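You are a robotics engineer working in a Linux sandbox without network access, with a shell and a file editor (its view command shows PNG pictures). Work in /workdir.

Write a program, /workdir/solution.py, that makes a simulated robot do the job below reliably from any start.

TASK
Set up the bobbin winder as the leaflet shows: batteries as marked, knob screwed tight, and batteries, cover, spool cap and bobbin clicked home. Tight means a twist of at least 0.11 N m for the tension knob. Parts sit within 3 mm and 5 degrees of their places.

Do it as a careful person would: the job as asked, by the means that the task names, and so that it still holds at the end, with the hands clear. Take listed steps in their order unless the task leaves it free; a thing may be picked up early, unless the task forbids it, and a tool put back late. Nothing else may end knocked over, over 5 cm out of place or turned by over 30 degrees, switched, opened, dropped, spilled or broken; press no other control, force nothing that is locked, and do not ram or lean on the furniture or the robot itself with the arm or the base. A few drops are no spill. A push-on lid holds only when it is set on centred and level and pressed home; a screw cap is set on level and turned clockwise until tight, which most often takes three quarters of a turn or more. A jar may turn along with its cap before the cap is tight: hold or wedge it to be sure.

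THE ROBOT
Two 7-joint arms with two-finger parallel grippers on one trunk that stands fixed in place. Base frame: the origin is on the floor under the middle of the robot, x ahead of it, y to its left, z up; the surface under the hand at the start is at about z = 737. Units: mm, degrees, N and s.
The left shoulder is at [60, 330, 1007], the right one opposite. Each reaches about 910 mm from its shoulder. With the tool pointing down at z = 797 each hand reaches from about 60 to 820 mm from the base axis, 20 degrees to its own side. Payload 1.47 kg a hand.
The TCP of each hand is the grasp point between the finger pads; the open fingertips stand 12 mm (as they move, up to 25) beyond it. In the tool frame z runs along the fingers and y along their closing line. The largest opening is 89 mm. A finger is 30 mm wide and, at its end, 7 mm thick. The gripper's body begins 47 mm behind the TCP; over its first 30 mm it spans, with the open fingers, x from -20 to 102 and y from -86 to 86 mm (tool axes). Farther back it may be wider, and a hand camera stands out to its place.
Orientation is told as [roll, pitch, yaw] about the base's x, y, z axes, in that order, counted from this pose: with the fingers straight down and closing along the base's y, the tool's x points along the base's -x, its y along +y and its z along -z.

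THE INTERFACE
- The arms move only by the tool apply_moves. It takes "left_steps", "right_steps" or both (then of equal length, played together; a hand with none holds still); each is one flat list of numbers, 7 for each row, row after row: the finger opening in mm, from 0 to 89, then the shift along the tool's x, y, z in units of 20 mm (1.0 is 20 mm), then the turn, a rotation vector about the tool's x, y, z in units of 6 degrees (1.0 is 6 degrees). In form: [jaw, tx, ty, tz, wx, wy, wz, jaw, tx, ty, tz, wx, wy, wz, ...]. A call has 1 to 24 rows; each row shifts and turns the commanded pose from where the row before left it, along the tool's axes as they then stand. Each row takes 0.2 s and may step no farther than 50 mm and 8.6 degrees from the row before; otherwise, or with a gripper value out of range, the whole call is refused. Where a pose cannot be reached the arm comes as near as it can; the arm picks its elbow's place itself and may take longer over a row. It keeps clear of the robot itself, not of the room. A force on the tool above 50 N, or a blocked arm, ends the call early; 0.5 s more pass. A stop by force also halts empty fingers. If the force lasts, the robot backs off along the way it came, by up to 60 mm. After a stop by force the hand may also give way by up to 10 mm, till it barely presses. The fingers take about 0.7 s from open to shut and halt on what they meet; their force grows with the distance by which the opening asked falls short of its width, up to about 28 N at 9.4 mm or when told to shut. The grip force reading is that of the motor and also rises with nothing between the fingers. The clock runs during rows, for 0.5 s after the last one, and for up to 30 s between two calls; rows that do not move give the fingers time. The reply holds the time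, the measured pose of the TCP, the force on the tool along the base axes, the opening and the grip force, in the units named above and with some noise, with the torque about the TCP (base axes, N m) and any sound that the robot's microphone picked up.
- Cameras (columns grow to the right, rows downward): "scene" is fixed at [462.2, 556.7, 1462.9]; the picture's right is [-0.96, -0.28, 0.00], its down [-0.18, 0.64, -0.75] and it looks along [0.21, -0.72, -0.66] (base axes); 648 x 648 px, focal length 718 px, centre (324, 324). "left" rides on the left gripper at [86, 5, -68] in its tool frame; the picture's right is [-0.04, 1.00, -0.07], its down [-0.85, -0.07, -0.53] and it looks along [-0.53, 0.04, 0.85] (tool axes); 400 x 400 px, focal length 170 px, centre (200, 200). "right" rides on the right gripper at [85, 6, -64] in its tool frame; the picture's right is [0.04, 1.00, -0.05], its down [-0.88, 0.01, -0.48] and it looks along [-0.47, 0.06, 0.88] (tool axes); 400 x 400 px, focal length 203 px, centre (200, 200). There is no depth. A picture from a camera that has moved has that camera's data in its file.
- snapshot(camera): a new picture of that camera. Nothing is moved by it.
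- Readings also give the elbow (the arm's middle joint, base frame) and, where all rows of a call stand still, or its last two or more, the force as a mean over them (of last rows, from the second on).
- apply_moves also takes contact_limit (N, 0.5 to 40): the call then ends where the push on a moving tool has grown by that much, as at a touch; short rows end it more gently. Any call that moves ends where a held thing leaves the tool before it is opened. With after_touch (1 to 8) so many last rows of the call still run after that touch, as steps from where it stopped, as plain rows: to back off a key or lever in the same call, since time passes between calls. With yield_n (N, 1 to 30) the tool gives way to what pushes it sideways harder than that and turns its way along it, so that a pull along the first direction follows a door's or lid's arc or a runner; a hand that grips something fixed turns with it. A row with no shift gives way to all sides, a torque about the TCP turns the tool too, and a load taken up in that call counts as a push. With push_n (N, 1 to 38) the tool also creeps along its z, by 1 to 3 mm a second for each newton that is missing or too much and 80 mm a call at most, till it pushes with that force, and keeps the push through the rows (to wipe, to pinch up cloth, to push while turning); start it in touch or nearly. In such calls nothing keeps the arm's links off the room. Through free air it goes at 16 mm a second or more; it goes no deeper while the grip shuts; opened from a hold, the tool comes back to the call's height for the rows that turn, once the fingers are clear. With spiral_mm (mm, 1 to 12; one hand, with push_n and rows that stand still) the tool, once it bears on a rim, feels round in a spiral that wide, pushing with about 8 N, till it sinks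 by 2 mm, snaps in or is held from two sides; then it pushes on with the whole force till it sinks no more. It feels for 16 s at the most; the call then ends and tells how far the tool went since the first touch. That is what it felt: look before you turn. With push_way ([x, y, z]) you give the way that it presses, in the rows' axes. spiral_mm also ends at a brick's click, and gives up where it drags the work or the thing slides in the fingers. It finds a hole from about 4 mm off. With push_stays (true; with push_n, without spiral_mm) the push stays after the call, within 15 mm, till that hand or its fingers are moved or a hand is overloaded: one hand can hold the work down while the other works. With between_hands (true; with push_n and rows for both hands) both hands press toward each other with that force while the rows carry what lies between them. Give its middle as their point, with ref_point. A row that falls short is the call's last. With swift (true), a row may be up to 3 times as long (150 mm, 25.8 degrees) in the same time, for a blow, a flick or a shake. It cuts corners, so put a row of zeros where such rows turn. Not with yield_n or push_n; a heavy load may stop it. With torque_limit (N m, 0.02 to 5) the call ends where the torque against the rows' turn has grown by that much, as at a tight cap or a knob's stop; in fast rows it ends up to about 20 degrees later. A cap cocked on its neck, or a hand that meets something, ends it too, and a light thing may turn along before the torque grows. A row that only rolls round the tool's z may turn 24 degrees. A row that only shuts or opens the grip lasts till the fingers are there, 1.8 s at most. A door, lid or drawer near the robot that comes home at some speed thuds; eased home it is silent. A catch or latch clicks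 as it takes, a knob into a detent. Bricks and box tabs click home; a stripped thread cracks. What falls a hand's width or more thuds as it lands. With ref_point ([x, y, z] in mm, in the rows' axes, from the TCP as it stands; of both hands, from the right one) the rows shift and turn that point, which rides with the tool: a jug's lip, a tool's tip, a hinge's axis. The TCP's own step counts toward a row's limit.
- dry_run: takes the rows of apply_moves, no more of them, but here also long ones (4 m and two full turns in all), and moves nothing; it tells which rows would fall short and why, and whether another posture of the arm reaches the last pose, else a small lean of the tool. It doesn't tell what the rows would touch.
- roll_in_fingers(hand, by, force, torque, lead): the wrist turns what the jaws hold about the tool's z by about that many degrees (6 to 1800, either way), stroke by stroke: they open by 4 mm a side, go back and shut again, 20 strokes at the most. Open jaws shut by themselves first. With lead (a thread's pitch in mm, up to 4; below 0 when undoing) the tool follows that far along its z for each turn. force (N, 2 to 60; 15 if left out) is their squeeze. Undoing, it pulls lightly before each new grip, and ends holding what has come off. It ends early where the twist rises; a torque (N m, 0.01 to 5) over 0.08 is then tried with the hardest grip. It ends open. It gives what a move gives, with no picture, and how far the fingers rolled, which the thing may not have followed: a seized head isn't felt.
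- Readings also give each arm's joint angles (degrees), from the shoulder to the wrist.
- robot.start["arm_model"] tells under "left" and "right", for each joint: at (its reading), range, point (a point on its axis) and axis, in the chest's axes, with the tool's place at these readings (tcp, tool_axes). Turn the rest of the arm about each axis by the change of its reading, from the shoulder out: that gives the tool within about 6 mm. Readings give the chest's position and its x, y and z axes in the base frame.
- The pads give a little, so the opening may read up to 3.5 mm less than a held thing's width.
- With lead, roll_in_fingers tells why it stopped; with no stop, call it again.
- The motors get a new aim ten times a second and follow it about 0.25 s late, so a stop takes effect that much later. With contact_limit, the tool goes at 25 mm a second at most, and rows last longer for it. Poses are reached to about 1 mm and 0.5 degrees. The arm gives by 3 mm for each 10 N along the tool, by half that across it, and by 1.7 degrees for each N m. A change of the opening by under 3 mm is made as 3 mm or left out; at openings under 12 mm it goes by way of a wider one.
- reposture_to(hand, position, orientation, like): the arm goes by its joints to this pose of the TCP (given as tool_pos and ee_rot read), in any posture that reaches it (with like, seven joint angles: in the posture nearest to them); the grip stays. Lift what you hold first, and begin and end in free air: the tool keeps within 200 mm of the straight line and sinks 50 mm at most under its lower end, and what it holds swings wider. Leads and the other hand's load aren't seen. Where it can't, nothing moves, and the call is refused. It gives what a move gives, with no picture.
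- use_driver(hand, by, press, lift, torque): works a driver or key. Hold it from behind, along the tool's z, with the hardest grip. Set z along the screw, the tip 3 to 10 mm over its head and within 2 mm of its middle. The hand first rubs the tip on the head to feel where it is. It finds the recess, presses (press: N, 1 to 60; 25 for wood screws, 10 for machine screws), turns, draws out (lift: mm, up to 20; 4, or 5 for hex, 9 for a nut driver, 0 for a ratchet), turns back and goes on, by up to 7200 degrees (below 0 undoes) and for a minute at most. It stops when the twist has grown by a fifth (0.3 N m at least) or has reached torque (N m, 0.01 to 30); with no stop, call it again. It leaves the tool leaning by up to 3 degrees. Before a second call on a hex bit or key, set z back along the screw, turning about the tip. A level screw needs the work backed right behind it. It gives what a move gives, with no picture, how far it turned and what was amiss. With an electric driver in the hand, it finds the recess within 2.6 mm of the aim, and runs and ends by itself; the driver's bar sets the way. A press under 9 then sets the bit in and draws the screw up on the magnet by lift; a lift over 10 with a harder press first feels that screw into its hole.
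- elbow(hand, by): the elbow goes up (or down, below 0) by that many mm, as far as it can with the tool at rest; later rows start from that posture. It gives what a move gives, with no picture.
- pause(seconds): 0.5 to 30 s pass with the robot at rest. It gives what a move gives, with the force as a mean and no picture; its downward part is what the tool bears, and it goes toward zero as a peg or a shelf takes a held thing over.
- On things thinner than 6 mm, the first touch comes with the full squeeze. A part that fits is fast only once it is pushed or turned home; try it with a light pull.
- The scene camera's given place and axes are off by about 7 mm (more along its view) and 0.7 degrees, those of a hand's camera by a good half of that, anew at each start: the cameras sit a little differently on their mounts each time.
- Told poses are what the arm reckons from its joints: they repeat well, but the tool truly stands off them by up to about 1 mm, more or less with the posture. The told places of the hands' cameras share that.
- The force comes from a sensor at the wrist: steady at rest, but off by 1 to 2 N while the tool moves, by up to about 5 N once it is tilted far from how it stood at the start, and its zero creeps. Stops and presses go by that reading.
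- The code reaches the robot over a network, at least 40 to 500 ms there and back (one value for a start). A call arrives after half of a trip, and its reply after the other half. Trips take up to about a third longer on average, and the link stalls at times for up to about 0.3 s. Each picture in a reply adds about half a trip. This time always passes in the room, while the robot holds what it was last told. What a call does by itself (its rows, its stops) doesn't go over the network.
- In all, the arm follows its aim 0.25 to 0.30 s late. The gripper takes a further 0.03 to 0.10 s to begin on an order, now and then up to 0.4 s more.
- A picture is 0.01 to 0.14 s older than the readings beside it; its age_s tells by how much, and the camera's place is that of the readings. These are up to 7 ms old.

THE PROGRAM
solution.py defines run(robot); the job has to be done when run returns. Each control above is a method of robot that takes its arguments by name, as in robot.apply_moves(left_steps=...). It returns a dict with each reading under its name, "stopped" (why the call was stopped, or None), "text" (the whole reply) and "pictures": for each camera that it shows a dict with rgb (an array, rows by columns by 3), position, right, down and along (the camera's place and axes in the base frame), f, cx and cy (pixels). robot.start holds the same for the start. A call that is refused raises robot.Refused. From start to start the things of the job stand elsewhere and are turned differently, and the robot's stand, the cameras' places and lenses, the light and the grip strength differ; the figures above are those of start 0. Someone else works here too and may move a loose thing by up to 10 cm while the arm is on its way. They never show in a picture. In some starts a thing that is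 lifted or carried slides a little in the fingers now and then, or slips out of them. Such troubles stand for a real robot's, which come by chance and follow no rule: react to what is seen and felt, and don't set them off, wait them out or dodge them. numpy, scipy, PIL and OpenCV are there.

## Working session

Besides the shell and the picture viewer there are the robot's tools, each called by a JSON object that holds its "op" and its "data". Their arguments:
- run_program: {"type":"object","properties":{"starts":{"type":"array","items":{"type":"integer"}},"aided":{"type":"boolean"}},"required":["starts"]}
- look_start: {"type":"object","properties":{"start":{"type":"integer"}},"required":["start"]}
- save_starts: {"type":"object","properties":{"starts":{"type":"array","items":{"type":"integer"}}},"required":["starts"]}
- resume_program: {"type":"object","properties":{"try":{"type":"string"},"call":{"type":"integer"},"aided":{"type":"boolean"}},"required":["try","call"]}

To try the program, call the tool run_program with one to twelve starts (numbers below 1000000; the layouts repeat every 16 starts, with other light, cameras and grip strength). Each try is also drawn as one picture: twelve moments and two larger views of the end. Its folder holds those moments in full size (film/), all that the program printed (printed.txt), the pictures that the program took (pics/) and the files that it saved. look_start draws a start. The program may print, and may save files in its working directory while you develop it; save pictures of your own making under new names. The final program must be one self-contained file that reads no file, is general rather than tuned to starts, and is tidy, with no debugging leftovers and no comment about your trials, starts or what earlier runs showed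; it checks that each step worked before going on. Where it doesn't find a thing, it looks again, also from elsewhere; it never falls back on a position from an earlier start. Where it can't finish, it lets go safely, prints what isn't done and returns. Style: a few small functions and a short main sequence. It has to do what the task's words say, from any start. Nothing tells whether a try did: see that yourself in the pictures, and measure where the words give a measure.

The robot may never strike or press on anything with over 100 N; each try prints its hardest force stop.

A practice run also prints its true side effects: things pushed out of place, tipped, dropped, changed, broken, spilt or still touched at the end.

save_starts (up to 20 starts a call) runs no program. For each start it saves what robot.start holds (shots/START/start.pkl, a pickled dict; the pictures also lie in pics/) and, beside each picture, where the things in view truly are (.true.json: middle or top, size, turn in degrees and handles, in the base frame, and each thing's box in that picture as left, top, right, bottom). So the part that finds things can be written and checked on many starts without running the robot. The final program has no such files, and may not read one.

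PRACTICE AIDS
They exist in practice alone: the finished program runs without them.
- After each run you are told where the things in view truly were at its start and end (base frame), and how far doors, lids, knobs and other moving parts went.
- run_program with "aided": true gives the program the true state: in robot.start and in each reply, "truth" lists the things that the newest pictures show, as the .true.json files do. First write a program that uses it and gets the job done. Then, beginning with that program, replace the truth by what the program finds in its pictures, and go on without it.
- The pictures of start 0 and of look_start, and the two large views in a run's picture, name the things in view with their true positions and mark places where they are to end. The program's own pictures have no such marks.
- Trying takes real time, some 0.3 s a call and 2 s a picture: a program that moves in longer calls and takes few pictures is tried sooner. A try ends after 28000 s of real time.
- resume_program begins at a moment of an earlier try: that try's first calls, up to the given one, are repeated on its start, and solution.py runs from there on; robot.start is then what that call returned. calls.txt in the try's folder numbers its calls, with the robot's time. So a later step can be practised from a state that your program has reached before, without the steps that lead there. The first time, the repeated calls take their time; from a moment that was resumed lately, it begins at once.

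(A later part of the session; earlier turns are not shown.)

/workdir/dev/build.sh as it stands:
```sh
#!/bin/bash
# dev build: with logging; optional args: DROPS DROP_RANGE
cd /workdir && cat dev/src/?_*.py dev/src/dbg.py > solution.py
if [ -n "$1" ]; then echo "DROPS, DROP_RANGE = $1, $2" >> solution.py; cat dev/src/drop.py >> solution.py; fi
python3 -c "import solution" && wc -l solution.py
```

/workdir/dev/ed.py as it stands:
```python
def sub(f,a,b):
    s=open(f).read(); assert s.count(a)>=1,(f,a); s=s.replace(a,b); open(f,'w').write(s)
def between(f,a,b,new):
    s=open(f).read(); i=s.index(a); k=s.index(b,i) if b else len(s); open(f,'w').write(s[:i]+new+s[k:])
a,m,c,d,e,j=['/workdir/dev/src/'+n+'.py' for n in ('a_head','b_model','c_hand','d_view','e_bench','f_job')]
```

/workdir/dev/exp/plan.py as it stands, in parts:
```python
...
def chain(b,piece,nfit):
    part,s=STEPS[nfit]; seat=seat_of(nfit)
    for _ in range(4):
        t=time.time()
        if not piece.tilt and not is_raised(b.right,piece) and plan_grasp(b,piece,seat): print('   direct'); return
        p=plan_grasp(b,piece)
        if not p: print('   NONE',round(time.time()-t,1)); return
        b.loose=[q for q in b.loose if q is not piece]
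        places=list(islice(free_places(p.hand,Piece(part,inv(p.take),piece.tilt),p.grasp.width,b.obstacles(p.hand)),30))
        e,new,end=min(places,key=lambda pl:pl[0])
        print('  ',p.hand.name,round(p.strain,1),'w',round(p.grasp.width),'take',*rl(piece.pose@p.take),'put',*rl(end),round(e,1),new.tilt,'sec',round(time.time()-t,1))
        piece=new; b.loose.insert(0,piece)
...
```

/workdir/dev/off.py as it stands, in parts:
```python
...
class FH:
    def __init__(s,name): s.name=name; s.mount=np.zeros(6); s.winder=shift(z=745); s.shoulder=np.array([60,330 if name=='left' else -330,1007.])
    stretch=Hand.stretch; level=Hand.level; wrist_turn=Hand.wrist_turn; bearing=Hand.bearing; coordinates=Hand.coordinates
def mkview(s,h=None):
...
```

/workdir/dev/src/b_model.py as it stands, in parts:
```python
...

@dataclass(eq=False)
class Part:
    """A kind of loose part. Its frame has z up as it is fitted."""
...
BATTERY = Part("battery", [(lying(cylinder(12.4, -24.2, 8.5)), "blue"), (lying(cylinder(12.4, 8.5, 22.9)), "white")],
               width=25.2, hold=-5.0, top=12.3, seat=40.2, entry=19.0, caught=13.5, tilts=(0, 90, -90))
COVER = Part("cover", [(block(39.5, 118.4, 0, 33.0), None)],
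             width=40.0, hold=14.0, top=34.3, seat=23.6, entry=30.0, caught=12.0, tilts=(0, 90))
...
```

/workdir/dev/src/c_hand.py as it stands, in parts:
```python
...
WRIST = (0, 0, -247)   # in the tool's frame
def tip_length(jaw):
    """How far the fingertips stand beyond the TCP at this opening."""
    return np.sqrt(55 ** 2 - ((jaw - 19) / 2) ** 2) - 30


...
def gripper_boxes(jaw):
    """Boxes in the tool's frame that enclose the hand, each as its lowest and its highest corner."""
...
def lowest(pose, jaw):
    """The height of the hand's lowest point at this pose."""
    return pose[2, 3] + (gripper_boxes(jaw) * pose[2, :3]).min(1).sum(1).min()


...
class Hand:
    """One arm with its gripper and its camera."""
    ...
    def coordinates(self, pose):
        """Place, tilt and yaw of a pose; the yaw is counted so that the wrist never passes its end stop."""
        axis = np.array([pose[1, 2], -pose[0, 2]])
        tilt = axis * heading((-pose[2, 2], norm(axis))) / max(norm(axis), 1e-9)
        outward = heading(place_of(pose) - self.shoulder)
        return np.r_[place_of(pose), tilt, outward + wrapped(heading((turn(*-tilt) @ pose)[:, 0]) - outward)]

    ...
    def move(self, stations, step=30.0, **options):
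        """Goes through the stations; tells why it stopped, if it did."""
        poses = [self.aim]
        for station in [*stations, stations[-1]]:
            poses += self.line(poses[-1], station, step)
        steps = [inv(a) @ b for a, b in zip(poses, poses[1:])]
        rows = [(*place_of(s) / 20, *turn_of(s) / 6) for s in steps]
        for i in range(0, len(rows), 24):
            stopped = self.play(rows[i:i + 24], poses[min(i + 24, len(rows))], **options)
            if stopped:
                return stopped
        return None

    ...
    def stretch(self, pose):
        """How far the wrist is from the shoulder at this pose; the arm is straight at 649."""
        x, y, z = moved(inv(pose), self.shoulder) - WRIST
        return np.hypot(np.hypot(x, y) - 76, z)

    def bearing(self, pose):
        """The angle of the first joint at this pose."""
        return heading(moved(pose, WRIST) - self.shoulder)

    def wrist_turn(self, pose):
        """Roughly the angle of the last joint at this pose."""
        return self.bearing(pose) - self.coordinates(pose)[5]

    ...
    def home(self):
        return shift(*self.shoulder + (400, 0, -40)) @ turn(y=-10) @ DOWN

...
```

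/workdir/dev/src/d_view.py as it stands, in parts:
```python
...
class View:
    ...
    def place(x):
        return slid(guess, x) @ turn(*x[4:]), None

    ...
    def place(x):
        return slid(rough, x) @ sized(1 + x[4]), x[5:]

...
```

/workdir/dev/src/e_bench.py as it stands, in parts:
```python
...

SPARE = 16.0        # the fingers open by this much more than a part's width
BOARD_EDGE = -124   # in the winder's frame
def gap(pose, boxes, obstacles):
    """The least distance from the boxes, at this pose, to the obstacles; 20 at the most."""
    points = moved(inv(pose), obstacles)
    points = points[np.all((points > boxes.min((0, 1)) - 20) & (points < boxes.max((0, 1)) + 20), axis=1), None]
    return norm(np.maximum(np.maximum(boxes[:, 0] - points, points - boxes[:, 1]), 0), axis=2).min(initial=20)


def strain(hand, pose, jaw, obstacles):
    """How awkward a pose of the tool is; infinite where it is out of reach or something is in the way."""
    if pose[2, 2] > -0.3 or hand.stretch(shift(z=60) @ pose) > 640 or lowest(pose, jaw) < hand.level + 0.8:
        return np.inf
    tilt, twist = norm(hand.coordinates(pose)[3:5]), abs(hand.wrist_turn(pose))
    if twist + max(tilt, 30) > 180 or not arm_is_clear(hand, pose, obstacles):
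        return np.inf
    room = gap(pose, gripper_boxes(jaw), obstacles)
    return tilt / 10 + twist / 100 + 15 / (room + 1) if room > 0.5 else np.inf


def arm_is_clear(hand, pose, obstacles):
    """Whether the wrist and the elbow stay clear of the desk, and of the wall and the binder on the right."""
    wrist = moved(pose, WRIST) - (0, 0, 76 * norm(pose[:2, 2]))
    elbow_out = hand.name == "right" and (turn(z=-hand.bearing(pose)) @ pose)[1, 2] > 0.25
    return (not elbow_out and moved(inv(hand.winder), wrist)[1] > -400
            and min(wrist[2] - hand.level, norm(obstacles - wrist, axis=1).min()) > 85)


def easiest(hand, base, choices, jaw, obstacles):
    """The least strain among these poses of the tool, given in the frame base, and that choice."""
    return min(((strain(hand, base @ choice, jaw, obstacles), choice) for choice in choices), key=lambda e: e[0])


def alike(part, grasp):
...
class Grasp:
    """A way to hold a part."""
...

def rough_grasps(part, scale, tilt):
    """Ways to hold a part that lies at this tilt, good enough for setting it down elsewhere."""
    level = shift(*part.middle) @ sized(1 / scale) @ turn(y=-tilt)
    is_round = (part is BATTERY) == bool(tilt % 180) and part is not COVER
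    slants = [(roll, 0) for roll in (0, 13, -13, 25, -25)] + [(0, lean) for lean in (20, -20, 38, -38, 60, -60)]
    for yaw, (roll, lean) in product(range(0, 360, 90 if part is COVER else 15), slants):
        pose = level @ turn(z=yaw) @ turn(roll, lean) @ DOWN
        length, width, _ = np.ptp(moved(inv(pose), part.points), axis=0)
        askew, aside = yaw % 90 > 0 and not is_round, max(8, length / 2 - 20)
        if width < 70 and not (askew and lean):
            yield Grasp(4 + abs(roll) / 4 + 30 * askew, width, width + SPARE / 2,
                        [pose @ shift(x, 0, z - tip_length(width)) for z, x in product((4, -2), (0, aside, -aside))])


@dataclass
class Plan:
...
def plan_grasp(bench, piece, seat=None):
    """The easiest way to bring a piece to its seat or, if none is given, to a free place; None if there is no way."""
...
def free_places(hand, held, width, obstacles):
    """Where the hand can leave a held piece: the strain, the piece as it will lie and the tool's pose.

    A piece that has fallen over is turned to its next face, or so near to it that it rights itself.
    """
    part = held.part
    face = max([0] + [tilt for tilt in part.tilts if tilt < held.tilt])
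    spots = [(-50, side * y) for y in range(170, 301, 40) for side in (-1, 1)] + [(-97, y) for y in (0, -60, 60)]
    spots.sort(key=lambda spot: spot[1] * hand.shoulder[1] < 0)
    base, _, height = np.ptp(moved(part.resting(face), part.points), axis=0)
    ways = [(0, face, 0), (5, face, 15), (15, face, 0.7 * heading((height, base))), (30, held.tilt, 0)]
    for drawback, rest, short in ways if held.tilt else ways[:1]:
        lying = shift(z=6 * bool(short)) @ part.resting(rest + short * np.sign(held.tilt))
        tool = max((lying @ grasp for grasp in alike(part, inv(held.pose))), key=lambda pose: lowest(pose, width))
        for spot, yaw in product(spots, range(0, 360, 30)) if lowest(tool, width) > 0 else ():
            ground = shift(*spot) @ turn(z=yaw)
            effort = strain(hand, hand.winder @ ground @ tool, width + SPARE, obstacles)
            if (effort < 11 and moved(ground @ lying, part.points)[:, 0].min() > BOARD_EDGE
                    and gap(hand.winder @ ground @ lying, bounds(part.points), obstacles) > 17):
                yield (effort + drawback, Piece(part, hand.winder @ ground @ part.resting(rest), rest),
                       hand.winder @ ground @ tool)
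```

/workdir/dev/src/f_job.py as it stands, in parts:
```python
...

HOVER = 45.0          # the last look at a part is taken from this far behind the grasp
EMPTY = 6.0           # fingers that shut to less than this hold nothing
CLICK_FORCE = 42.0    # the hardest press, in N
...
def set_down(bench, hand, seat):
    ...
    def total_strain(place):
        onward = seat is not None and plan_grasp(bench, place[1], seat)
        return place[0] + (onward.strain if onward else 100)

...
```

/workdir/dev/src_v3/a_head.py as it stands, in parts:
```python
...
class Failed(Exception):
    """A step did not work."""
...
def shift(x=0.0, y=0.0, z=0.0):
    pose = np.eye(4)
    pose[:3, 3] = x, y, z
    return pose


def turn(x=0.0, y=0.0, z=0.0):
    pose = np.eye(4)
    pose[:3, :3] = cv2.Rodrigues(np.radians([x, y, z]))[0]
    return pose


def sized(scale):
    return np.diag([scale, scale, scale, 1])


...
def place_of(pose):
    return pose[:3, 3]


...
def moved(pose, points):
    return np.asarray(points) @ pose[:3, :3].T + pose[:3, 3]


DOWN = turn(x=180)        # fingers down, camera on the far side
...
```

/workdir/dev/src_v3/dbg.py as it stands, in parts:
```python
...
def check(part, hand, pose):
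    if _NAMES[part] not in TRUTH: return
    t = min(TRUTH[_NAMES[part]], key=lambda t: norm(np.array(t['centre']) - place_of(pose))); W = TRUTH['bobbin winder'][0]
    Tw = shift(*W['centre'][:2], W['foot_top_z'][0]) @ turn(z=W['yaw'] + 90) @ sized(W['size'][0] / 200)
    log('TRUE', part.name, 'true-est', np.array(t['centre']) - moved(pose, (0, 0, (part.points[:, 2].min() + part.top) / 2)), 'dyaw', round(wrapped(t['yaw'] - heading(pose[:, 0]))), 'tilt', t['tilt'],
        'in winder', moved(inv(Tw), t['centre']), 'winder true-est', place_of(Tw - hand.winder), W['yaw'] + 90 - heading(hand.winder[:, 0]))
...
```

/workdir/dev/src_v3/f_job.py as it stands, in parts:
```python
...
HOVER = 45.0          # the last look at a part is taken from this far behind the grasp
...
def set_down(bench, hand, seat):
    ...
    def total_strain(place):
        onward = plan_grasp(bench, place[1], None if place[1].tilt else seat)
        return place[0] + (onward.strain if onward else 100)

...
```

```bash
cd /workdir/dev && cat > /tmp/e2.py <<'EOF'
from ed import *
between(e,'def rough_grasps','@dataclass\nclass Plan','''def rough_grasps(part, scale, tilt):
    """Ways to hold a part that lies at this tilt, good enough for setting it down elsewhere."""
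    level = shift(*part.middle) @ sized(1 / scale) @ turn(y=-tilt)
    stands = part is not COVER and (part is BATTERY) == bool(tilt % 180)
    for yaw, roll, lean in product(range(0, 360, 15), (0, 13, -13, 25, -25), (0, 20, -20, 38, -38, 60, -60)):
        pose = level @ turn(z=yaw) @ turn(x=roll) @ turn(y=lean) @ DOWN
        length, width, _ = np.ptp(moved(inv(pose), part.points), axis=0)
        askew, aside = yaw % 90 > 0 and not stands, max(8, length / 2 - 20) / scale
        if (not askew if part is COVER else not lean or not (askew or roll)) and width < 70:
            ways = [moved(turn(y=-tilt) @ turn(z=yaw), (x, 0, 0)) for x in (0, aside, -aside)]
            yield Grasp(4 + abs(roll) / 4 + 40 * askew, width, width + SPARE / 2,
                        [shift(*way) @ pose @ shift(z=z - tip_length(width)) for z, way in product((4, -2), ways)])


''')
sub(e,'(30, held.tilt, 0)]','(45, held.tilt, 0)]')
sub(j,'''        onward = seat is not None and plan_grasp(bench, place[1], seat)''','''        onward = plan_grasp(bench, place[1], None if place[1].tilt else seat)''')
sub('exp/plan.py','''        e,new,end=min(places,key=lambda pl:pl[0])''','''        e,new,end=min(places[::len(places) // 20 | 1],key=lambda pl:pl[0]+getattr(plan_grasp(b,pl[1],None if pl[1].tilt else seat),'strain',100))''')
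EOF
PYTHONPATH=. python3 /tmp/e2.py; cd exp; time python3 plan.py
```

```text
   NOTE hollow 0.97 0.95
20:44 21 cover [(array([842., 123., 767.]), 0, 0.95)]
   left 14.3 w 49 take roll 13 lean 19 put roll 13 lean 19 3.2 0 sec 1.6
   direct
20:44 24 cover [(array([ 593., -308.,  769.]), 90, 0.92)]
   right 26.8 w 35 take roll 0 lean 0 put roll 55 lean 0 21.5 0 sec 5.7
   direct
20:43 57 spool cap [(array([ 691., -108.,  749.]), 180, 0.91)]
   right 11.9 w 37 take roll 0 lean 0 put roll 0 lean 53 6.2 127 sec 19.4
   right 28.9 w 37 take roll 0 lean -20 put roll 0 lean 61 22.1 0 sec 11.2
   direct
20:40 73 spool cap [(array([608., -83., 751.]), 127, 0.91)]
   left 64.0 w 30 take roll 0 lean 38 put roll 8 lean 3 46.6 127 sec 13.5
   left 29.7 w 37 take roll 0 lean -38 put roll 0 lean 43 20.1 0 sec 3.1
   direct
20:41 77 spool cap [(array([627.,  -8., 779.]), 127, 0.75)]
   right 85.3 w 24 take roll 24 lean 1 put roll -53 lean -15 22.4 0 sec 11.2
   direct
20:42 32 tension knob [(array([702.,  16., 776.]), 90, 0.81)]
   left 18.2 w 26 take roll 0 lean -38 put roll 0 lean 52 5.9 0 sec 4.9
   direct
   NOTE hollow 0.95 0.97
18:20 34 cover [(array([803., 252., 755.]), 0, 0.92)]
   direct
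   NOTE hollow 0.6 0.73
18:20 39 cover [(array([793., 127., 755.]), 180, 0.9)]
   left 25.2 w 47 take roll -25 lean 0 put roll 50 lean 0 10.9 90 sec 10.1
   left 26.1 w 31 take roll 0 lean 0 put roll 55 lean 0 21.4 0 sec 6.0
   direct
   NOTE hollow 0.8 0.57
18:23 44 cover [(array([714., 104., 772.]), 180, 0.85)]
   left 25.1 w 49 take roll -25 lean 0 put roll 50 lean 0 10.7 90 sec 9.6
   left 26.4 w 33 take roll 0 lean 0 put roll 55 lean 0 21.5 0 sec 4.1
   direct
   NOTE hollow 0.96 0.93
18:21 58 cover [(array([831.,  22., 773.]), 0, 0.98)]
   NONE 0.1
18:21 14 battery [(array([728., -61., 825.]), -90, 0.54)]
   right 18.7 w 26 take roll -8 lean -7 put roll 0 lean 55 11.5 0 sec 31.8
   direct
18:21 35 battery [(array([798., 131., 768.]), 0, 0.77)]
   direct
   NOTE hollow 0.51 0.2
17:23 47 tension knob [(array([ 627., -195.,  764.]), 180, 0.98)]
   left 15.9 w 25 take roll 0 lean -38 put roll 0 lean 52 6.5 90 sec 18.1
   left 15.1 w 25 take roll 0 lean -38 put roll 0 lean 52 6.0 0 sec 5.3
   direct
spool 90 0
   right 18.2 w 35 take roll 0 lean -20 put roll 0 lean 55 11.2 0 sec 3.3
   direct
spool 90 100
   left 19.7 w 35 take roll 0 lean 38 put roll 0 lean -37 9.8 0 sec 3.2
   direct
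spool 90 200
   right 19.0 w 35 take roll 0 lean 38 put roll 0 lean -37 9.6 0 sec 2.9
   direct
spool 90 300
   right 31.3 w 59 take roll -13 lean 0 put roll 54 lean 0 21.1 0 sec 4.6
   direct
spool cap 127 0
   right 28.8 w 36 take roll 0 lean -20 put roll 0 lean 61 21.9 0 sec 6.7
   direct
spool cap 127 100
   right 51.5 w 36 take roll 0 lean 0 put roll 0 lean 0 45.7 127 sec 14.8
   right 28.8 w 36 take roll 0 lean -38 put roll 0 lean 43 20.1 0 sec 3.9
   direct
spool cap 127 200
   right 51.9 w 36 take roll 0 lean 0 put roll 0 lean 0 45.8 127 sec 16.4
   left 30.1 w 36 take roll 0 lean -38 put roll 0 lean 43 20.2 0 sec 4.1
   direct
spool cap 127 300
   right 51.2 w 36 take roll 0 lean 0 put roll 0 lean 0 45.7 127 sec 15.8
   right 28.8 w 36 take roll 0 lean -38 put roll 0 lean 43 20.1 0 sec 4.0
   direct
bobbin 90 0
   right 18.2 w 24 take roll 0 lean -20 put roll 0 lean 55 11.2 0 sec 5.5
   direct
bobbin 90 100
   right 25.8 w 10 take roll 0 lean 0 put roll -43 lean 0 20.9 0 sec 9.3
   direct
bobbin 90 200
   right 25.2 w 24 take roll 0 lean 20 put roll 0 lean -23 18.0 0 sec 4.5
   direct
bobbin 90 300
   right 25.6 w 24 take roll 0 lean 0 put roll 0 lean 43 20.0 0 sec 5.0
   direct
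real	4m57.450s
user	4m54.716s
sys	0m0.351s
```

```bash
cd /workdir; sed -i "s/'dyaw', round(wrapped(t\['yaw'\] - heading(pose\[:, 0\]))), //" dev/src/dbg.py; dev/build.sh "(3,5,6)" "(0.25,0.95)"
```

```text
1277 solution.py
```

{"op": "run_program", "data": {"starts": [44,46,47,48,49,50], "aided": true}}

```text
start 44: the program ran to its end; ended at 356 s after 211 calls; force stops 0; side effects: bw cover is still touched; picture: runs/021_start44/film.png
truly, at the start (base frame, mm): large thread spool middle [711.0, -307.0, 777.0], turned 19.0 degrees; battery middle [740.0, 77.0, 762.0], turned 169.0 degrees; battery middle [756.0, 159.0, 762.0], turned 170.0 degrees; battery cover middle [843.0, 123.0, 766.0], turned 42.0 degrees; tension knob middle [641.0, -268.0, 758.0], turned 132.0 degrees; spool cap middle [698.0, -376.0, 757.0], turned 26.0 degrees; large bobbin middle [621.0, -389.0, 754.0], turned -75.0 degrees; orange thread reel middle [631.0, 640.0, 757.0], turned -101.0 degrees; bobbin winder middle [683.0, -110.0, 797.0], turned -101.0 degrees
truly, at the end (base frame, mm): large thread spool middle [711.0, -307.0, 777.0], turned 19.0 degrees; battery middle [721.0, -89.0, 791.0], turned -100.0 degrees; battery middle [710.0, -145.0, 791.0], turned -102.0 degrees; battery cover middle [590.0, -309.0, 923.0], turned -11.0 degrees; tension knob middle [641.0, -268.0, 758.0], turned 132.0 degrees; spool cap middle [698.0, -376.0, 757.0], turned 26.0 degrees; large bobbin middle [621.0, -389.0, 754.0], turned -75.0 degrees; bobbin winder middle [683.0, -110.0, 797.0], turned -101.0 degrees; green-edged project board middle [701.0, -114.0, 745.0], turned -101.0 degrees; bobbin winder leaflet middle [970.0, -206.0, 872.0], turned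 -99.0 degrees
Not fitted: cover, tension knob, spool, spool cap, bobbin; the left hand falls short of its pose
The hands cannot be taken clear: the left hand falls short of its pose

start 46: the program ran to its end; ended at 1113 s after 534 calls; force stops 0; side effects: none; picture: runs/021_start46/film.png
truly, at the start (base frame, mm): large thread spool middle [729.0, -199.0, 772.0], turned 4.0 degrees; battery middle [650.0, 211.0, 756.0], turned -177.0 degrees; battery middle [645.0, 297.0, 756.0], turned -177.0 degrees; battery cover middle [723.0, 247.0, 761.0], turned 95.0 degrees; tension knob middle [639.0, -196.0, 752.0], turned 85.0 degrees; spool cap middle [749.0, -287.0, 752.0], turned 36.0 degrees; large bobbin middle [639.0, -237.0, 749.0], turned -57.0 degrees; orange thread reel middle [402.0, 720.0, 752.0], turned -87.0 degrees; case middle [608.0, 757.0, 762.0], turned -87.0 degrees
truly, at the end (base frame, mm): battery middle [679.0, -20.0, 786.0], turned -87.0 degrees; battery cover middle [677.0, 9.0, 787.0], turned 93.0 degrees; large bobbin middle [616.0, -63.0, 791.0], turned -175.0 degrees; bobbin winder middle [643.0, 7.0, 792.0], turned -87.0 degrees; green-edged project board middle [662.0, 8.0, 740.0], turned -87.0 degrees

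start 47: the program ran to its end; ended at 810 s after 440 calls; force stops 0; side effects: none; picture: runs/021_start47/film.png
truly, at the start (base frame, mm): large thread spool middle [710.0, -294.0, 778.0], turned -143.0 degrees; battery middle [668.0, 106.0, 765.0], turned 177.0 degrees; battery middle [673.0, 191.0, 765.0], turned -3.0 degrees; battery cover middle [762.0, 158.0, 769.0], turned 174.0 degrees; tension knob middle [620.0, -352.0, 761.0], turned 84.0 degrees; spool cap middle [694.0, -361.0, 761.0], turned -52.0 degrees; large bobbin middle [625.0, -281.0, 758.0], turned -160.0 degrees; orange thread reel middle [482.0, 644.0, 762.0], turned -93.0 degrees; case middle [691.0, 657.0, 770.0], turned -93.0 degrees; bobbin winder middle [637.0, -91.0, 796.0], turned -93.0 degrees; green-edged project board middle [655.0, -93.0, 750.0], turned -93.0 degrees
truly, at the end (base frame, mm): large thread spool middle [710.0, -294.0, 778.0], turned -143.0 degrees; battery cover middle [667.0, -94.0, 791.0], turned 86.0 degrees; tension knob middle [603.0, 184.0, 765.0], turned 117.0 degrees; spool cap middle [694.0, -361.0, 761.0], turned -52.0 degrees; large bobbin middle [625.0, -281.0, 758.0], turned -160.0 degrees; bobbin winder middle [637.0, -92.0, 796.0], turned -94.0 degrees; green-edged project board middle [656.0, -92.0, 750.0], turned -93.0 degrees
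Not fitted: tension knob, spool, spool cap, bobbin; the left hand falls short of its pose

start 48: the program ran to its end; ended at 986 s after 506 calls; force stops 0; side effects: none; picture: runs/021_start48/film.png
truly, at the start (base frame, mm): large thread spool middle [736.0, -309.0, 773.0], turned -158.0 degrees; battery middle [735.0, 109.0, 758.0], turned 171.0 degrees; battery middle [736.0, 170.0, 758.0], turned -176.0 degrees; battery cover middle [846.0, 117.0, 763.0], turned 104.0 degrees; tension knob middle [655.0, -282.0, 755.0], turned 18.0 degrees; spool cap middle [726.0, -362.0, 754.0], turned 96.0 degrees; large bobbin middle [612.0, -336.0, 751.0], turned -119.0 degrees; orange thread reel middle [612.0, 661.0, 754.0], turned -99.0 degrees
truly, at the end (base frame, mm): large thread spool middle [669.0, -14.0, 798.0], turned -132.0 degrees; battery cover middle [720.0, -92.0, 786.0], turned 81.0 degrees; tension knob middle [657.0, -78.0, 789.0], turned -17.0 degrees; spool cap middle [669.0, -14.0, 834.0], turned 119.0 degrees; large bobbin middle [650.0, -143.0, 790.0], turned -162.0 degrees; bobbin winder middle [689.0, -87.0, 791.0], turned -99.0 degrees; green-edged project board middle [708.0, -89.0, 743.0], turned -99.0 degrees; orange thread reel middle [612.0, 661.0, 754.0], turned -99.0 degrees

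start 49: the program ran to its end; ended at 658 s after 357 calls; force stops 1, the hardest at 50 N; side effects: none; picture: runs/021_start49/film.png
truly, at the start (base frame, mm): large thread spool middle [734.0, -202.0, 773.0], turned 47.0 degrees; battery middle [629.0, 186.0, 759.0], turned 3.0 degrees; battery middle [625.0, 269.0, 759.0], turned 3.0 degrees; battery cover middle [716.0, 242.0, 763.0], turned 23.0 degrees; tension knob middle [636.0, -267.0, 755.0], turned -127.0 degrees; spool cap middle [716.0, -271.0, 755.0], turned 65.0 degrees; large bobbin middle [611.0, -202.0, 752.0], turned -126.0 degrees; bobbin winder middle [620.0, -11.0, 791.0], turned -87.0 degrees; green-edged project board middle [638.0, -10.0, 744.0], turned -87.0 degrees
truly, at the end (base frame, mm): large thread spool middle [734.0, -202.0, 773.0], turned 47.0 degrees; battery cover middle [650.0, -9.0, 786.0], turned 93.0 degrees; tension knob middle [526.0, 179.0, 755.0], turned -3.0 degrees; spool cap middle [716.0, -271.0, 755.0], turned 65.0 degrees; large bobbin middle [611.0, -202.0, 752.0], turned -126.0 degrees; bobbin winder middle [620.0, -11.0, 791.0], turned -87.0 degrees; green-edged project board middle [639.0, -10.0, 744.0], turned -87.0 degrees; pattern binder middle [878.0, -498.0, 908.0], turned -79.0 degrees
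Not fitted: tension knob, spool, spool cap, bobbin; stopped in row 3 (left hand): the held thing left the tool; the commanded pose is now the measured one

start 50: the program ran to its end; ended at 1160 s after 602 calls; force stops 0; side effects: the hand isn't clear of bw cap; picture: runs/021_start50/film.png
truly, at the start (base frame, mm): large thread spool middle [701.0, -297.0, 767.0], turned -165.0 degrees; battery middle [664.0, 100.0, 752.0], turned 176.0 degrees; battery middle [670.0, 184.0, 752.0], turned 176.0 degrees; battery cover middle [762.0, 142.0, 757.0], turned -109.0 degrees; tension knob middle [613.0, -259.0, 748.0], turned 86.0 degrees; spool cap middle [691.0, -355.0, 748.0], turned 162.0 degrees; large bobbin middle [603.0, -377.0, 745.0], turned -108.0 degrees; bobbin winder middle [632.0, -94.0, 787.0], turned -94.0 degrees; green-edged project board middle [651.0, -95.0, 736.0], turned -94.0 degrees
truly, at the end (base frame, mm): large thread spool middle [603.0, -19.0, 794.0], turned -148.0 degrees; battery cover middle [663.0, -96.0, 782.0], turned -95.0 degrees; tension knob middle [595.0, -87.0, 785.0], turned 161.0 degrees; spool cap middle [571.0, -274.0, 750.0], turned 80.0 degrees; large bobbin middle [603.0, -377.0, 745.0], turned -108.0 degrees; bobbin winder middle [630.0, -93.0, 787.0], turned -95.0 degrees; green-edged project board middle [652.0, -95.0, 736.0], turned -94.0 degrees; bobbin winder leaflet middle [948.0, -86.0, 863.0], turned -91.0 degrees
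Not fitted: spool cap, bobbin; the left hand falls short of its pose
The hands cannot be taken clear: the left hand falls short of its pose
```

```bash
cd /workdir && python3 dev/summ.py 21 44 46 47 48 49 50 | grep -v "^  batt" | cut -c1-900; python3 dev/stats.py 21 | grep battery
```

```text
start44 
  cove L14 h0.59 <set down [-50, -210, 0] [-16, -17, -9]> <! the left hand falls short of its pose> <set down [-50, -210, 0] [-16, -17, -9]> <! the left hand falls short of its pose> <set down [-50, -210, 0] [-16, -17, -9]> <! the left hand falls short of its pose> <set down [-50, -210, 0] [-16, -17, -9]> <! stopped in row 3 (left hand): the arm was blocked (hand on the other> <set down [-50, -210, 0] [-16, -17, -9]> <! the left hand falls short of its pose> <set down [-50, -210, 0] [-16, -17, -9]> <! the left hand falls short of its pose> <set down [-50, -210, 0] [-16, -17, -9]> <! stopped in row 3 (left hand): the arm was blocked (hand on the other> <set down [-50, -210, 0] [-16, -17, -9]> <! the left hand falls short of its pose> <set down [-50, -210, 0] [-16, -17, -9]> <! the left hand falls short of its pose> <PRINT Not fitted: cover, tension knob, spool, spool cap, bobbin; the l> <
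start46 
  cove L4 h0.0 T[18.3,-69.0,-0.7] L4 t1.5 d1.5 *snap p-0.3 
  knob R3 <drop 0.62 [-27, -67, 68]> <! dropped> @[-12,-131,8]t0 <hollow 0.97 0.95> <hollow 0.95 0.96> R3 t3.4 d3.3 p6.8 k4.5 k2.6 k2.0 p-0.1 
  spoo R2 t0.3 d0.3 p0.4 
  cap R3 *thud <! stopped in row 8 (right hand): the held thing left the tool; the com> @[52,-184,8]t0 R2 t10.3 d0.8 *snap p0.1 
  bobb R2 <drop 0.8 [-27, -91, 67]> <! dropped> @[-27,-139,6]t0 R3 t5.6 d1.3 *snap p0.1 cpu 42.12
start47 
  cove L7 t1.3 d1.2 *snap p-0.4 
  knob R2 <drop 0.6 [-20, -105, 69]> <! dropped> @[-20,-105,77]t0 <hollow 0.62 0.23> <hollow 0.28 0.26> R23 T[1.9,18.1,66.3] <set down [-57, 286, 13] [24, -49, 26]> L19 <! the left hand falls short of its pose> @[-56,289,13]t90 L19 <! the left hand falls short of its pose> @[-56,289,13]t90 L19 <! the left hand falls short of its pose> @[-56,289,13]t90 L19 <! the left hand falls short of its pose> @[-56,289,13]t90 L19 <! the left hand falls short of its pose> @[-56,289,13]t90 L19 <! the left hand falls short of its pose> @[-56,289,13]t90 L19 <! the left hand falls short of its pose> @[-56,289,13]t90 L19 <! the left hand falls short of its pose> <PRINT Not fitted: tension knob, spool, spool cap, bobbin; the left han> cpu 62.65
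start48 
  cove L17 t19.3 d2.2 *snap p-0.5 
  knob R2 <! stopped in row 6 (right hand): the held thing left the tool; the com> @[0,-200,9]t0 <hollow 0.29 0.95> <hollow 0.94 0.95> R2 t6.7 d6.6 p6.7 k6.0 k4.7 k5.1 p-0.1 
  spoo R2 t-0.2 d-0.2 p0.2 
  cap R3 <drop 0.28 [48, -170, 106]> *thud <! dropped> @[47,-170,8]t0 R3 t9.4 d0.9 *snap p-0.0 
  bobb R2 <drop 0.63 [-33, -134, 67]> <! dropped> @[-33,-134,5]t0 R3 t1.4 d1.2 *snap p0.1 cpu 41.48
start49 
  cove L4 t1.4 d1.1 *snap p-0.5 
  knob R2 <drop 0.67 [-22, -82, 69]> <! dropped> @[-14,-137,12]t90 R27 <set down [-50, -250, 0] [2, -51, 3]> <hollow 0.2 0.37> R17 <set down [-59, 290, 13] [2, -52, 3]> L15 <! the right hand falls short of its pose> <! the right hand falls short of its pose> <! stopped in row 2 (right hand): the arm was blocked (hand on the othe> <! the right hand falls short of its pose> <! the right hand falls short of its pose> <REFUSED reposture_to it found no way there; nothing moved> @[-55,-251,8]t180 <hollow 0.95 0.49> <hollow 0.17 0.28> R17 <! the tension knob is not between the fingers> <! stopped in row 3 (right hand): the held thing left the tool; the com> @[-50,-253,8]t180 <hollow 0.93 0.54> <hollow 0.15 0.31> R17 <set down [-57, 206, 13] [28, -44, 33]> L15 <set down [-50, 170, 0] [-24, -46, -27]> <! stopped in row 3 (left hand): the held thing left the tool; the comm> <PRINT Not fitted: tens
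start50 
  cove L14 t21.1 d1.2 *snap p-0.5 
  knob R2 <drop 0.65 [-25, -50, 69]> <! dropped> @[-8,-2,32]t180 <hollow 08 0.2> <hollow 0.15 0.2> R20 h0.27 <hollow 0.17 0.21> R21 h0.4 <set down [-54, 283, 13] [46, -31, 56]> L15 <! the tension knob is not between the fingers> <! stopped in row 3 (left hand): the held thing left the tool; the comm> @[-51,281,13]t90 L15 <set down [-50, 170, 0] [-29, -43, -34]> <hollow 0.96 0.95> R2 t6.5 d6.4 p6.2 k3.8 k1.4 k0.3 p-0.3 
  spoo R2 t0.2 d0.2 p-0.0 
  cap R3 <drop 0.63 [6, -46, 106]> <! dropped> @[-12,-22,34]t129 L41 h0.57 <! the spool cap is not between the fingers> @[-19,-26,34]t129 L43 <! the spool cap is not between the fingers> @[-17,-25,34]t129 R58 h0.57 <set down [-57, -290, 16] [-4, 3, -77]> R29 h0.1 T[25.1,10.5,-2.9] R11 <! the right hand falls short of its pose> @[-23,-277,9]t180 R11 <set down [-43, -170, 16] [3, 33, -5]> L30 <REFUSED reposture_to it found no way there; nothing moved> <set down [-50, -290, 0] [-39, -19, -64]> <! stopped in row 2 (left hand): the held thing left the tool; the comm> <! the left hand falls short of its pose> <! the left hand falls short of its pose> <! the left hand falls short of its pose> <! the left hand falls short of its pose> <PRINT Not fitted: spool cap, bobbin; the left hand falls short of its > <PRINT The hands cannot be taken clear: the left hand falls short of it> cpu 89.84
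drift battery 12 low [0.06, 0.17, 0.18, 0.26, 0.27, 0.4] med 0.46 high [0.98, 1.22, 1.64, 1.84]
height battery 12 low [-0.24, -0.24, -0.21, 0.06, 0.17, 0.4] med 0.4 high [0.5, 0.54, 0.86, 0.93]
hover battery 14 low [0.64, 0.66, 0.66, 0.68, 0.71, 0.72] med 0.75 high [0.81, 0.81, 0.82, 0.84]
score battery 14 low [0.78, 0.79, 0.79, 0.79, 0.8, 0.8] med 0.81 high [0.82, 0.83, 0.83, 0.83]
seated battery 12 low [0.69, 0.7, 0.71, 0.72, 0.74, 0.75] med 0.76 high [0.77, 0.78, 0.78, 0.8]
winder battery 26 low [0.74, 0.74, 0.75, 0.79, 0.79, 0.81] med 0.95 high [0.96, 0.96, 0.96, 0.98]
```

```bash
cd /workdir && for s in 44 47 49 50; do echo == $s; grep -n -B3 "TROUBLE.*falls short" runs/021_start$s/log.txt | head -4 | cut -c1-420; done; echo; grep -B6 -A0 "TROUBLE.*falls short" runs/021_start50/log.txt | sed -n 1,7p | cut -c1-330; echo; grep -B9 "TROUBLE the tension knob is not between" runs/021_start49/log.txt runs/021_start50/log.txt -h -A5 | cut -c1-250
```

```text
== 44
226-#181 t303.6 l apply24  [545.4, -295.0, 901.7] [14.7, 19.2, 173.7] F [5.0, 5.4, -0.9] M [-0.43, 0.37, -0.53] jaw 45.2 25.1 q [50, 56, 4, 51, -8, 48, 48] left hand out of reach, approached as far as the arm can: row 24 (row 24: the arm would meet the other arm; short by 7.0 mm and 1.0 degrees)
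227-#182 t304.5 l apply7  [545.3, -295.0, 901.8] [14.7, 19.1, 173.8] F [5.2, 5.1, -0.9] M [-0.41, 0.38, -0.5] jaw 45.2 24.7 q [51, 56, 4, 51, -8, 49, 48] left hand out of reach, approached as far as the arm can: row 1 (row 1: the arm would meet the other arm; short by 17.0 mm and 0.0 degrees)
228-#183 t305.6 l apply2  [545.3, -295.0, 901.8] [14.7, 19.1, 173.8] F [5.2, 4.9, -0.8] M [-0.37, 0.4, -0.48] jaw 45.2 25.0 q [51, 56, 4, 51, -8, 49, 48]
229:TROUBLE the left hand falls short of its pose
== 47
338-#266 t504.4 l apply2  [632.1, 200.9, 836.7] [0.1, -37.9, -153.5] F [-0.1, 0.4, 0.7] M [-0.04, -0.08, 0.04] jaw 32.0 0.0 q [0, 74, 17, 24, 5, 113, 37] left hand out of reach, approached as far as the arm can: row 1 (row 1: the arm is stretched; short by 17.0 mm and 0.0 degrees)
339-#267 t505.7 l apply2  [632.4, 200.9, 833.6] [0.1, -37.9, -153.5] F [-0.3, 0.7, 0.8] M [-0.07, -0.1, 0.07] jaw 32.0 0.1 q [0, 73, 17, 26, 5, 112, 37] left hand out of reach, approached as far as the arm can: row 1 (row 1: the arm is stretched; short by 15.0 mm and 0.0 degrees)
340-#268 t506.8 l apply2  [632.4, 201.1, 831.0] [0.2, -37.8, -153.5] F [-0.2, 0.6, 0.9] M [-0.05, -0.09, 0.05] jaw 32.0 0.0 q [0, 72, 17, 28, 5, 111, 37] left hand out of reach, approached as far as the arm can: row 1 (row 1: the arm is stretched; short by 13.0 mm and 0.0 degrees)
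341:TROUBLE the left hand falls short of its pose
== 49
358-plan left 14.86 [584.2, 268.84, 780.99, -1.7, 37.96, 2.56] 90 0 False
359-#283 t508.9 r apply5  [502.9, 262.3, 899.1] [2.8, 52.9, -175.1] F [-3.7, 1.2, -22.2] M [-0.26, -1.04, -0.03] jaw 10.0 0.1 q [71, 45, -12, 77, -57, 45, 98] stops so far: 1, the hardest at 50 N
360-#284 t510.0 r apply2  [503.1, 262.3, 899.2] [2.9, 53.1, -175.0] F [-4.0, 1.0, -21.9] M [-0.24, -1.09, -0.01] jaw 10.0 0.0 q [71, 45, -12, 77, -57, 45, 99] stops so far: 1, the hardest at 50 N
361:TROUBLE the right hand falls short of its pose
== 50
701-#539 t1057.4 r apply3  [612.0, -377.9, 830.6] [0.2, -38.1, -178.6] F [0.0, -0.7, 0.2] M [0.1, -0.02, -0.08] jaw 46.4 0.0 q [-2, 73, -4, 24, 0, 120, -6] right hand out of reach, approached as far as the arm can: row 1 (row 1: the arm is stretched; short by 10.0 mm and 0.0 degrees)
702-#540 t1058.2 r apply2  [612.4, -377.9, 826.3] [0.2, -38.1, -178.6] F [-0.5, -0.9, 0.3] M [0.11, -0.08, -0.09] jaw 46.0 0.0 q [-2, 73, -4, 24, 0, 119, -6] right hand out of reach, approached as far as the arm can: row 1 (row 1: the arm is stretched; short by 26.0 mm and 0.0 degrees)
703-#541 t1059.1 r apply2  [612.6, -378.0, 823.9] [0.2, -38.1, -178.6] F [-0.5, -0.7, -0.1] M [0.09, -0.05, -0.07] jaw 46.0 0.0 q [-2, 73, -4, 25, 0, 118, -6] right hand out of reach, approached as far as the arm can: row 1 (row 1: the arm is stretched; short by 23.0 mm and 0.0 degrees)
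704:TROUBLE the right hand falls short of its pose

#536 t1052.3 r apply1  [484.0, -388.4, 911.5] [20.8, 14.0, -129.7] F [0.0, -0.9, -0.4] M [0.12, -0.01, 0.05] jaw 46.4 0.1 q [29, -20, -41, 152, -32, 21, -31]
#537 t1055.2 r repos0  [589.1, -375.8, 908.3] [0.2, -37.8, -178.6] F [-0.1, -1.0, -0.1] M [0.13, 0.0, -0.11] jaw 46.0 0.1 q [0, 55, -6, 44, 0, 118, -7]
#538 t1056.6 r apply5  [611.5, -377.6, 837.6] [0.2, -38.0, -178.6] F [-0.6, -0.4, -0.4] M [0.05, -0.03, -0.06] jaw 46.0 0.1 q [-2, 75, -5, 19, 1, 122, -6] right hand out of reach, approached as far as the arm can: row 3 (row 3: the arm is stretched; short by 10.0 mm and 0.0 degrees)
#539 t1057.4 r apply3  [612.0, -377.9, 830.6] [0.2, -38.1, -178.6] F [0.0, -0.7, 0.2] M [0.1, -0.02, -0.08] jaw 46.4 0.0 q [-2, 73, -4, 24, 0, 120, -6] right hand out of reach, approached as far as the arm can: row 1 (row 1: the arm is stretched; short by 10.0 mm and 0.0 degrees)
#540 t1058.2 r apply2  [612.4, -377.9, 826.3] [0.2, -38.1, -178.6] F [-0.5, -0.9, 0.3] M [0.11, -0.08, -0.09] jaw 46.0 0.0 q [-2, 73, -4, 24, 0, 119, -6] right hand out of reach, approached as far as the arm can: row 1 (row 1: the arm is stretched; short by 26.0 mm and 0.0 degrees)
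#541 t1059.1 r apply2  [612.6, -378.0, 823.9] [0.2, -38.1, -178.6] F [-0.5, -0.7, -0.1] M [0.09, -0.05, -0.07] jaw 46.0 0.0 q [-2, 73, -4, 25, 0, 118, -6] right hand out of reach, approached as far as the arm can: row 1 (row 1: the arm is stretched; short by 23.0 mm and 0.0 degrees)
TROUBLE the right hand falls short of its pose

plan right 16.98 [561.16, -242.53, 776.89, -25.34, -28.32, 138.18] 180 0.96 False
#306 t546.4 r apply1  [516.3, -271.7, 918.7] [21.0, 14.0, -114.7] F [-1.0, 0.7, 0.4] M [-0.01, -0.11, -0.07] jaw 32.8 0.0 q [31, -12, -25, 147, -13, 19, -45] stops so far: 2, the hardest at 50 N
#307 t548.2 r repos0  [540.7, -223.7, 916.3] [-0.3, -38.0, -41.7] F [-1.3, 0.4, 0.0] M [0.04, -0.17, 0.03] jaw 32.8 0.1 q [36, 0, -12, 132, -54, 43, -75] stops so far: 2, the hardest at 50 N
#308 t549.9 r apply5  [540.1, -223.9, 812.7] [-0.1, -38.0, -41.9] F [-0.9, 0.8, 0.0] M [-0.01, -0.12, -0.02] jaw 32.8 0.2 q [34, 14, -13, 132, -66, 33, -58] stops so far: 2, the hardest at 50 N
#309 shot 46 right pick_up<fetch
hover [-0.98, 1.02, -0.0] 1.0
TRUE tension knob true-est [0.5, -0.1, -0.33] tilt 180 in winder [-55.25, -250.79, 8.21] winder true-est [-0.67, -0.03, -0.43] 0.38
#310 t555.5 r apply24 {'contact_limit': 5} [560.8, -241.7, 777.9] [0.0, -38.0, -42.0] F [-0.9, 0.5, 0.0] M [0.03, -0.11, 0.0] jaw 32.8 0.2 q [32, 22, -15, 129, -72, 28, -53] stops so far: 2, the hardest at 50 N
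#311 t556.8 r apply1  [560.7, -240.9, 779.9] [0.1, -38.1, -42.0] F [-2.5, 1.4, 5.0] M [-0.01, -0.16, -0.01] jaw 0.0 22.0 q [32, 22, -15, 129, -72, 28, -53] stops so far: 2, the hardest at 50 N
TROUBLE the tension knob is not between the fingers
#312 t557.8 r apply6  [559.9, -242.6, 832.8] [-0.1, -37.9, -41.9] F [-0.8, 0.4, -0.1] M [0.03, -0.11, -0.02] jaw 0.0 22.3 q [31, 13, -14, 131, -64, 32, -64] stops so far: 2, the hardest at 50 N stopped in row 3 (right hand): the held thing left the t
TROUBLE stopped in row 3 (right hand): the held thing left the tool; the commanded pose is now the measured one
#313 t559.2 r apply4  [559.8, -242.9, 916.4] [0.0, -38.0, -42.0] F [-0.5, 1.1, 0.2] M [-0.04, -0.07, -0.07] jaw 0.0 22.2 q [31, 2, -11, 130, -54, 41, -77] stops so far: 2, the hardest at 50 N
#314 t560.7 r apply1  [559.8, -242.9, 916.3] [0.0, -38.0, -42.0] F [-0.7, 1.0, 0.0] M [-0.03, -0.09, -0.06] jaw 88.7 0.1 q [31, 2, -11, 130, -54, 41, -77] stops so far: 2, the hardest at 50 N
#315 t564.2 r repos0  [561.8, -38.7, 919.5] [-21.1, 13.9, 152.0] F [-0.9, 0.5, 0.3] M [0.0, -0.11, -0.07] jaw 88.7 0.1 q [37, 10, -7, 122, 2, 22, 53] stops so far: 2, the hardest at 50 N
--
#272 t443.9 l apply1  [460.4, 329.8, 966.0] [0.0, 10.1, 179.9] F [-0.1, -0.1, -0.4] M [0.02, -0.01, -0.01] jaw 34.8 0.0 q [0, -20, 0, 140, 0, 49, 0]
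#273 t446.1 l repos0  [629.7, 254.7, 908.3] [-0.2, -37.9, -123.6] F [0.2, -0.1, 0.2] M [0.0, 0.06, -0.07] jaw 34.8 0.0 q [-22, 46, 29, 68, 10, 90, 57]
#274 t447.8 l apply5  [629.1, 254.9, 808.8] [-0.2, -37.8, -123.7] F [0.4, 0.0, 0.3] M [0.01, 0.07, -0.07] jaw 34.8 0.0 q [-21, 52, 27, 73, 9, 79, 52]
#275 shot 42 left pick_up<fetch
hover [-2.48, -5.29, 0.0] 0.98
TRUE tension knob true-est [-1.19, 0.36, 0.3] tilt 90 in winder [-53.25, 283.64, 13.33] winder true-est [0.25, 0.54, -0.43] -0.43
#276 t453.3 l apply24 {'contact_limit': 5} [611.9, 228.2, 776.9] [0.3, -38.1, -124.0] F [0.6, -0.1, 0.6] M [0.04, 0.09, -0.1] jaw 34.8 0.1 q [-20, 52, 27, 81, 10, 72, 51]
#277 t454.4 l apply2 {'contact_limit': 5} [611.0, 227.9, 774.8] [0.3, -38.1, -124.0] F [0.5, 0.0, 0.3] M [0.0, 0.1, -0.09] jaw 34.8 0.0 q [-20, 52, 27, 81, 10, 71, 51]
#278 t455.4 l apply1  [613.7, 229.2, 779.4] [0.7, -38.0, -124.1] F [2.3, 2.8, 6.5] M [-0.09, 0.13, -0.09] jaw 0.0 22.5 q [-20, 51, 27, 81, 10, 72, 51]
TROUBLE the tension knob is not between the fingers
#279 t456.4 l apply6  [611.4, 227.6, 834.6] [0.3, -37.9, -123.9] F [0.1, 0.2, 0.7] M [0.02, 0.03, -0.05] jaw 0.0 22.7 q [-22, 46, 29, 81, 11, 76, 54] stopped in row 3 (left hand): the held thing left the tool; the commanded pose is now the measured o
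TROUBLE stopped in row 3 (left hand): the held thing left the tool; the commanded pose is now the measured one
#280 t457.8 l apply4  [610.6, 227.8, 908.8] [0.3, -37.9, -123.9] F [0.6, -0.2, 0.1] M [0.02, 0.12, -0.1] jaw 0.0 22.8 q [-22, 41, 30, 77, 13, 85, 57]
#281 t459.4 l apply1  [610.6, 227.8, 908.6] [0.3, -37.9, -123.9] F [0.5, -0.2, 0.2] M [0.02, 0.1, -0.1] jaw 88.8 0.1 q [-22, 41, 30, 77, 13, 85, 57]
#282 t461.5 l repos0  [459.5, 330.8, 966.4] [0.0, 10.0, -179.9] F [0.5, -0.1, -0.2] M [0.02, 0.07, -0.02] jaw 88.8 0.0 q [0, -20, 0, 140, 0, 50, 0]
```

```bash
cd /workdir/dev && cat > /tmp/e3.py <<'EOF'
from ed import *
between(e,'def rough_grasps','@dataclass\nclass Plan','''def rough_grasps(part, scale, tilt):
    """Ways to hold a part that lies at this tilt, good enough for setting it down elsewhere."""
    level = shift(*part.middle) @ sized(1 / scale) @ turn(y=-tilt)
    stands = part is not COVER and (part is BATTERY) == bool(tilt % 180)
    offsets = ((0,), (0, 39, -39), (4, -2)) if part is COVER else ((0, 7, -7), (0,), (5, 3))
    for yaw, roll, lean in product(range(0, 360, 15), (0, 13, -13, 25, -25), (0, 20, -20, 38, -38, 60, -60)):
        pose = level @ turn(z=yaw) @ turn(x=roll) @ turn(y=lean) @ DOWN
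        width, askew = np.ptp(moved(inv(pose), part.points)[:, 1]), yaw % 90 > 0 and not stands
        if width < 70 and not (askew if part is COVER else lean and (askew or roll)):
            yield Grasp(4 + abs(roll) / 4 + 40 * askew, width, width + SPARE / 2,
                        [shift(y=y) @ pose @ shift(x, 0, z - tip_length(width)) for x, y, z in product(*offsets)])


''')
between(e,'def strain(','def easiest','''def strain(hand, pose, jaw, obstacles):
    """How awkward a pose of the tool is; infinite where it is out of reach or something is in the way."""
    if pose[2, 2] > -0.3 or lowest(pose, jaw) < hand.level + 0.8:
        return np.inf
    if max(hand.stretch(shift(z=60) @ pose), hand.stretch(pose @ shift(z=-HOVER))) > 640:
        return np.inf
    tilt, twist = norm(hand.coordinates(pose)[3:5]), abs(hand.wrist_turn(pose))
    if twist + max(tilt, 30) > 180 or not arm_is_clear(hand, pose, obstacles):
        return np.inf
    room = gap(pose, gripper_boxes(jaw), obstacles)
    return tilt / 10 + twist / 100 + 15 / (room + 1) if room > 0.5 else np.inf


def arm_is_clear(hand, pose, obstacles):
    """Whether the arm stays clear of the desk, of the other hand at home and of the wall on the right."""
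    wrist = moved(pose, WRIST) - (0, 0, 76 * norm(pose[:2, 2]))
    other = place_of(hand.home()) * (1, -1, 1)
    elbow_out = hand.name == "right" and (turn(z=-hand.bearing(pose)) @ pose)[1, 2] > 0.25
    return (not elbow_out and moved(inv(hand.winder), wrist)[1] > -400
            and min(norm((wrist - other)[:2]), norm((place_of(pose) - other)[:2])) > 240
            and min(wrist[2] - hand.level, norm(obstacles - wrist, axis=1).min()) > 85)


''')
sub(j,'HOVER = 45.0          # the last look at a part is taken from this far behind the grasp\n','')
sub(e,'SPARE = 16.0 ','HOVER = 45.0        # the last look at a part is taken from this far behind the grasp\nSPARE = 16.0 ')
sub(c,'''            if stopped:
                raise Failed(stopped)
            if self.is_at''','''            if stopped and (self.held or "left the tool" not in stopped):
                raise Failed(stopped)
            if self.is_at''')
sub('off.py','stretch=Hand.stretch;','stretch=Hand.stretch; home=Hand.home;')
EOF
PYTHONPATH=. python3 /tmp/e3.py; cd ..; dev/build.sh "(3,5,6)" "(0.5,0.95)"
```

```text
1280 solution.py
```

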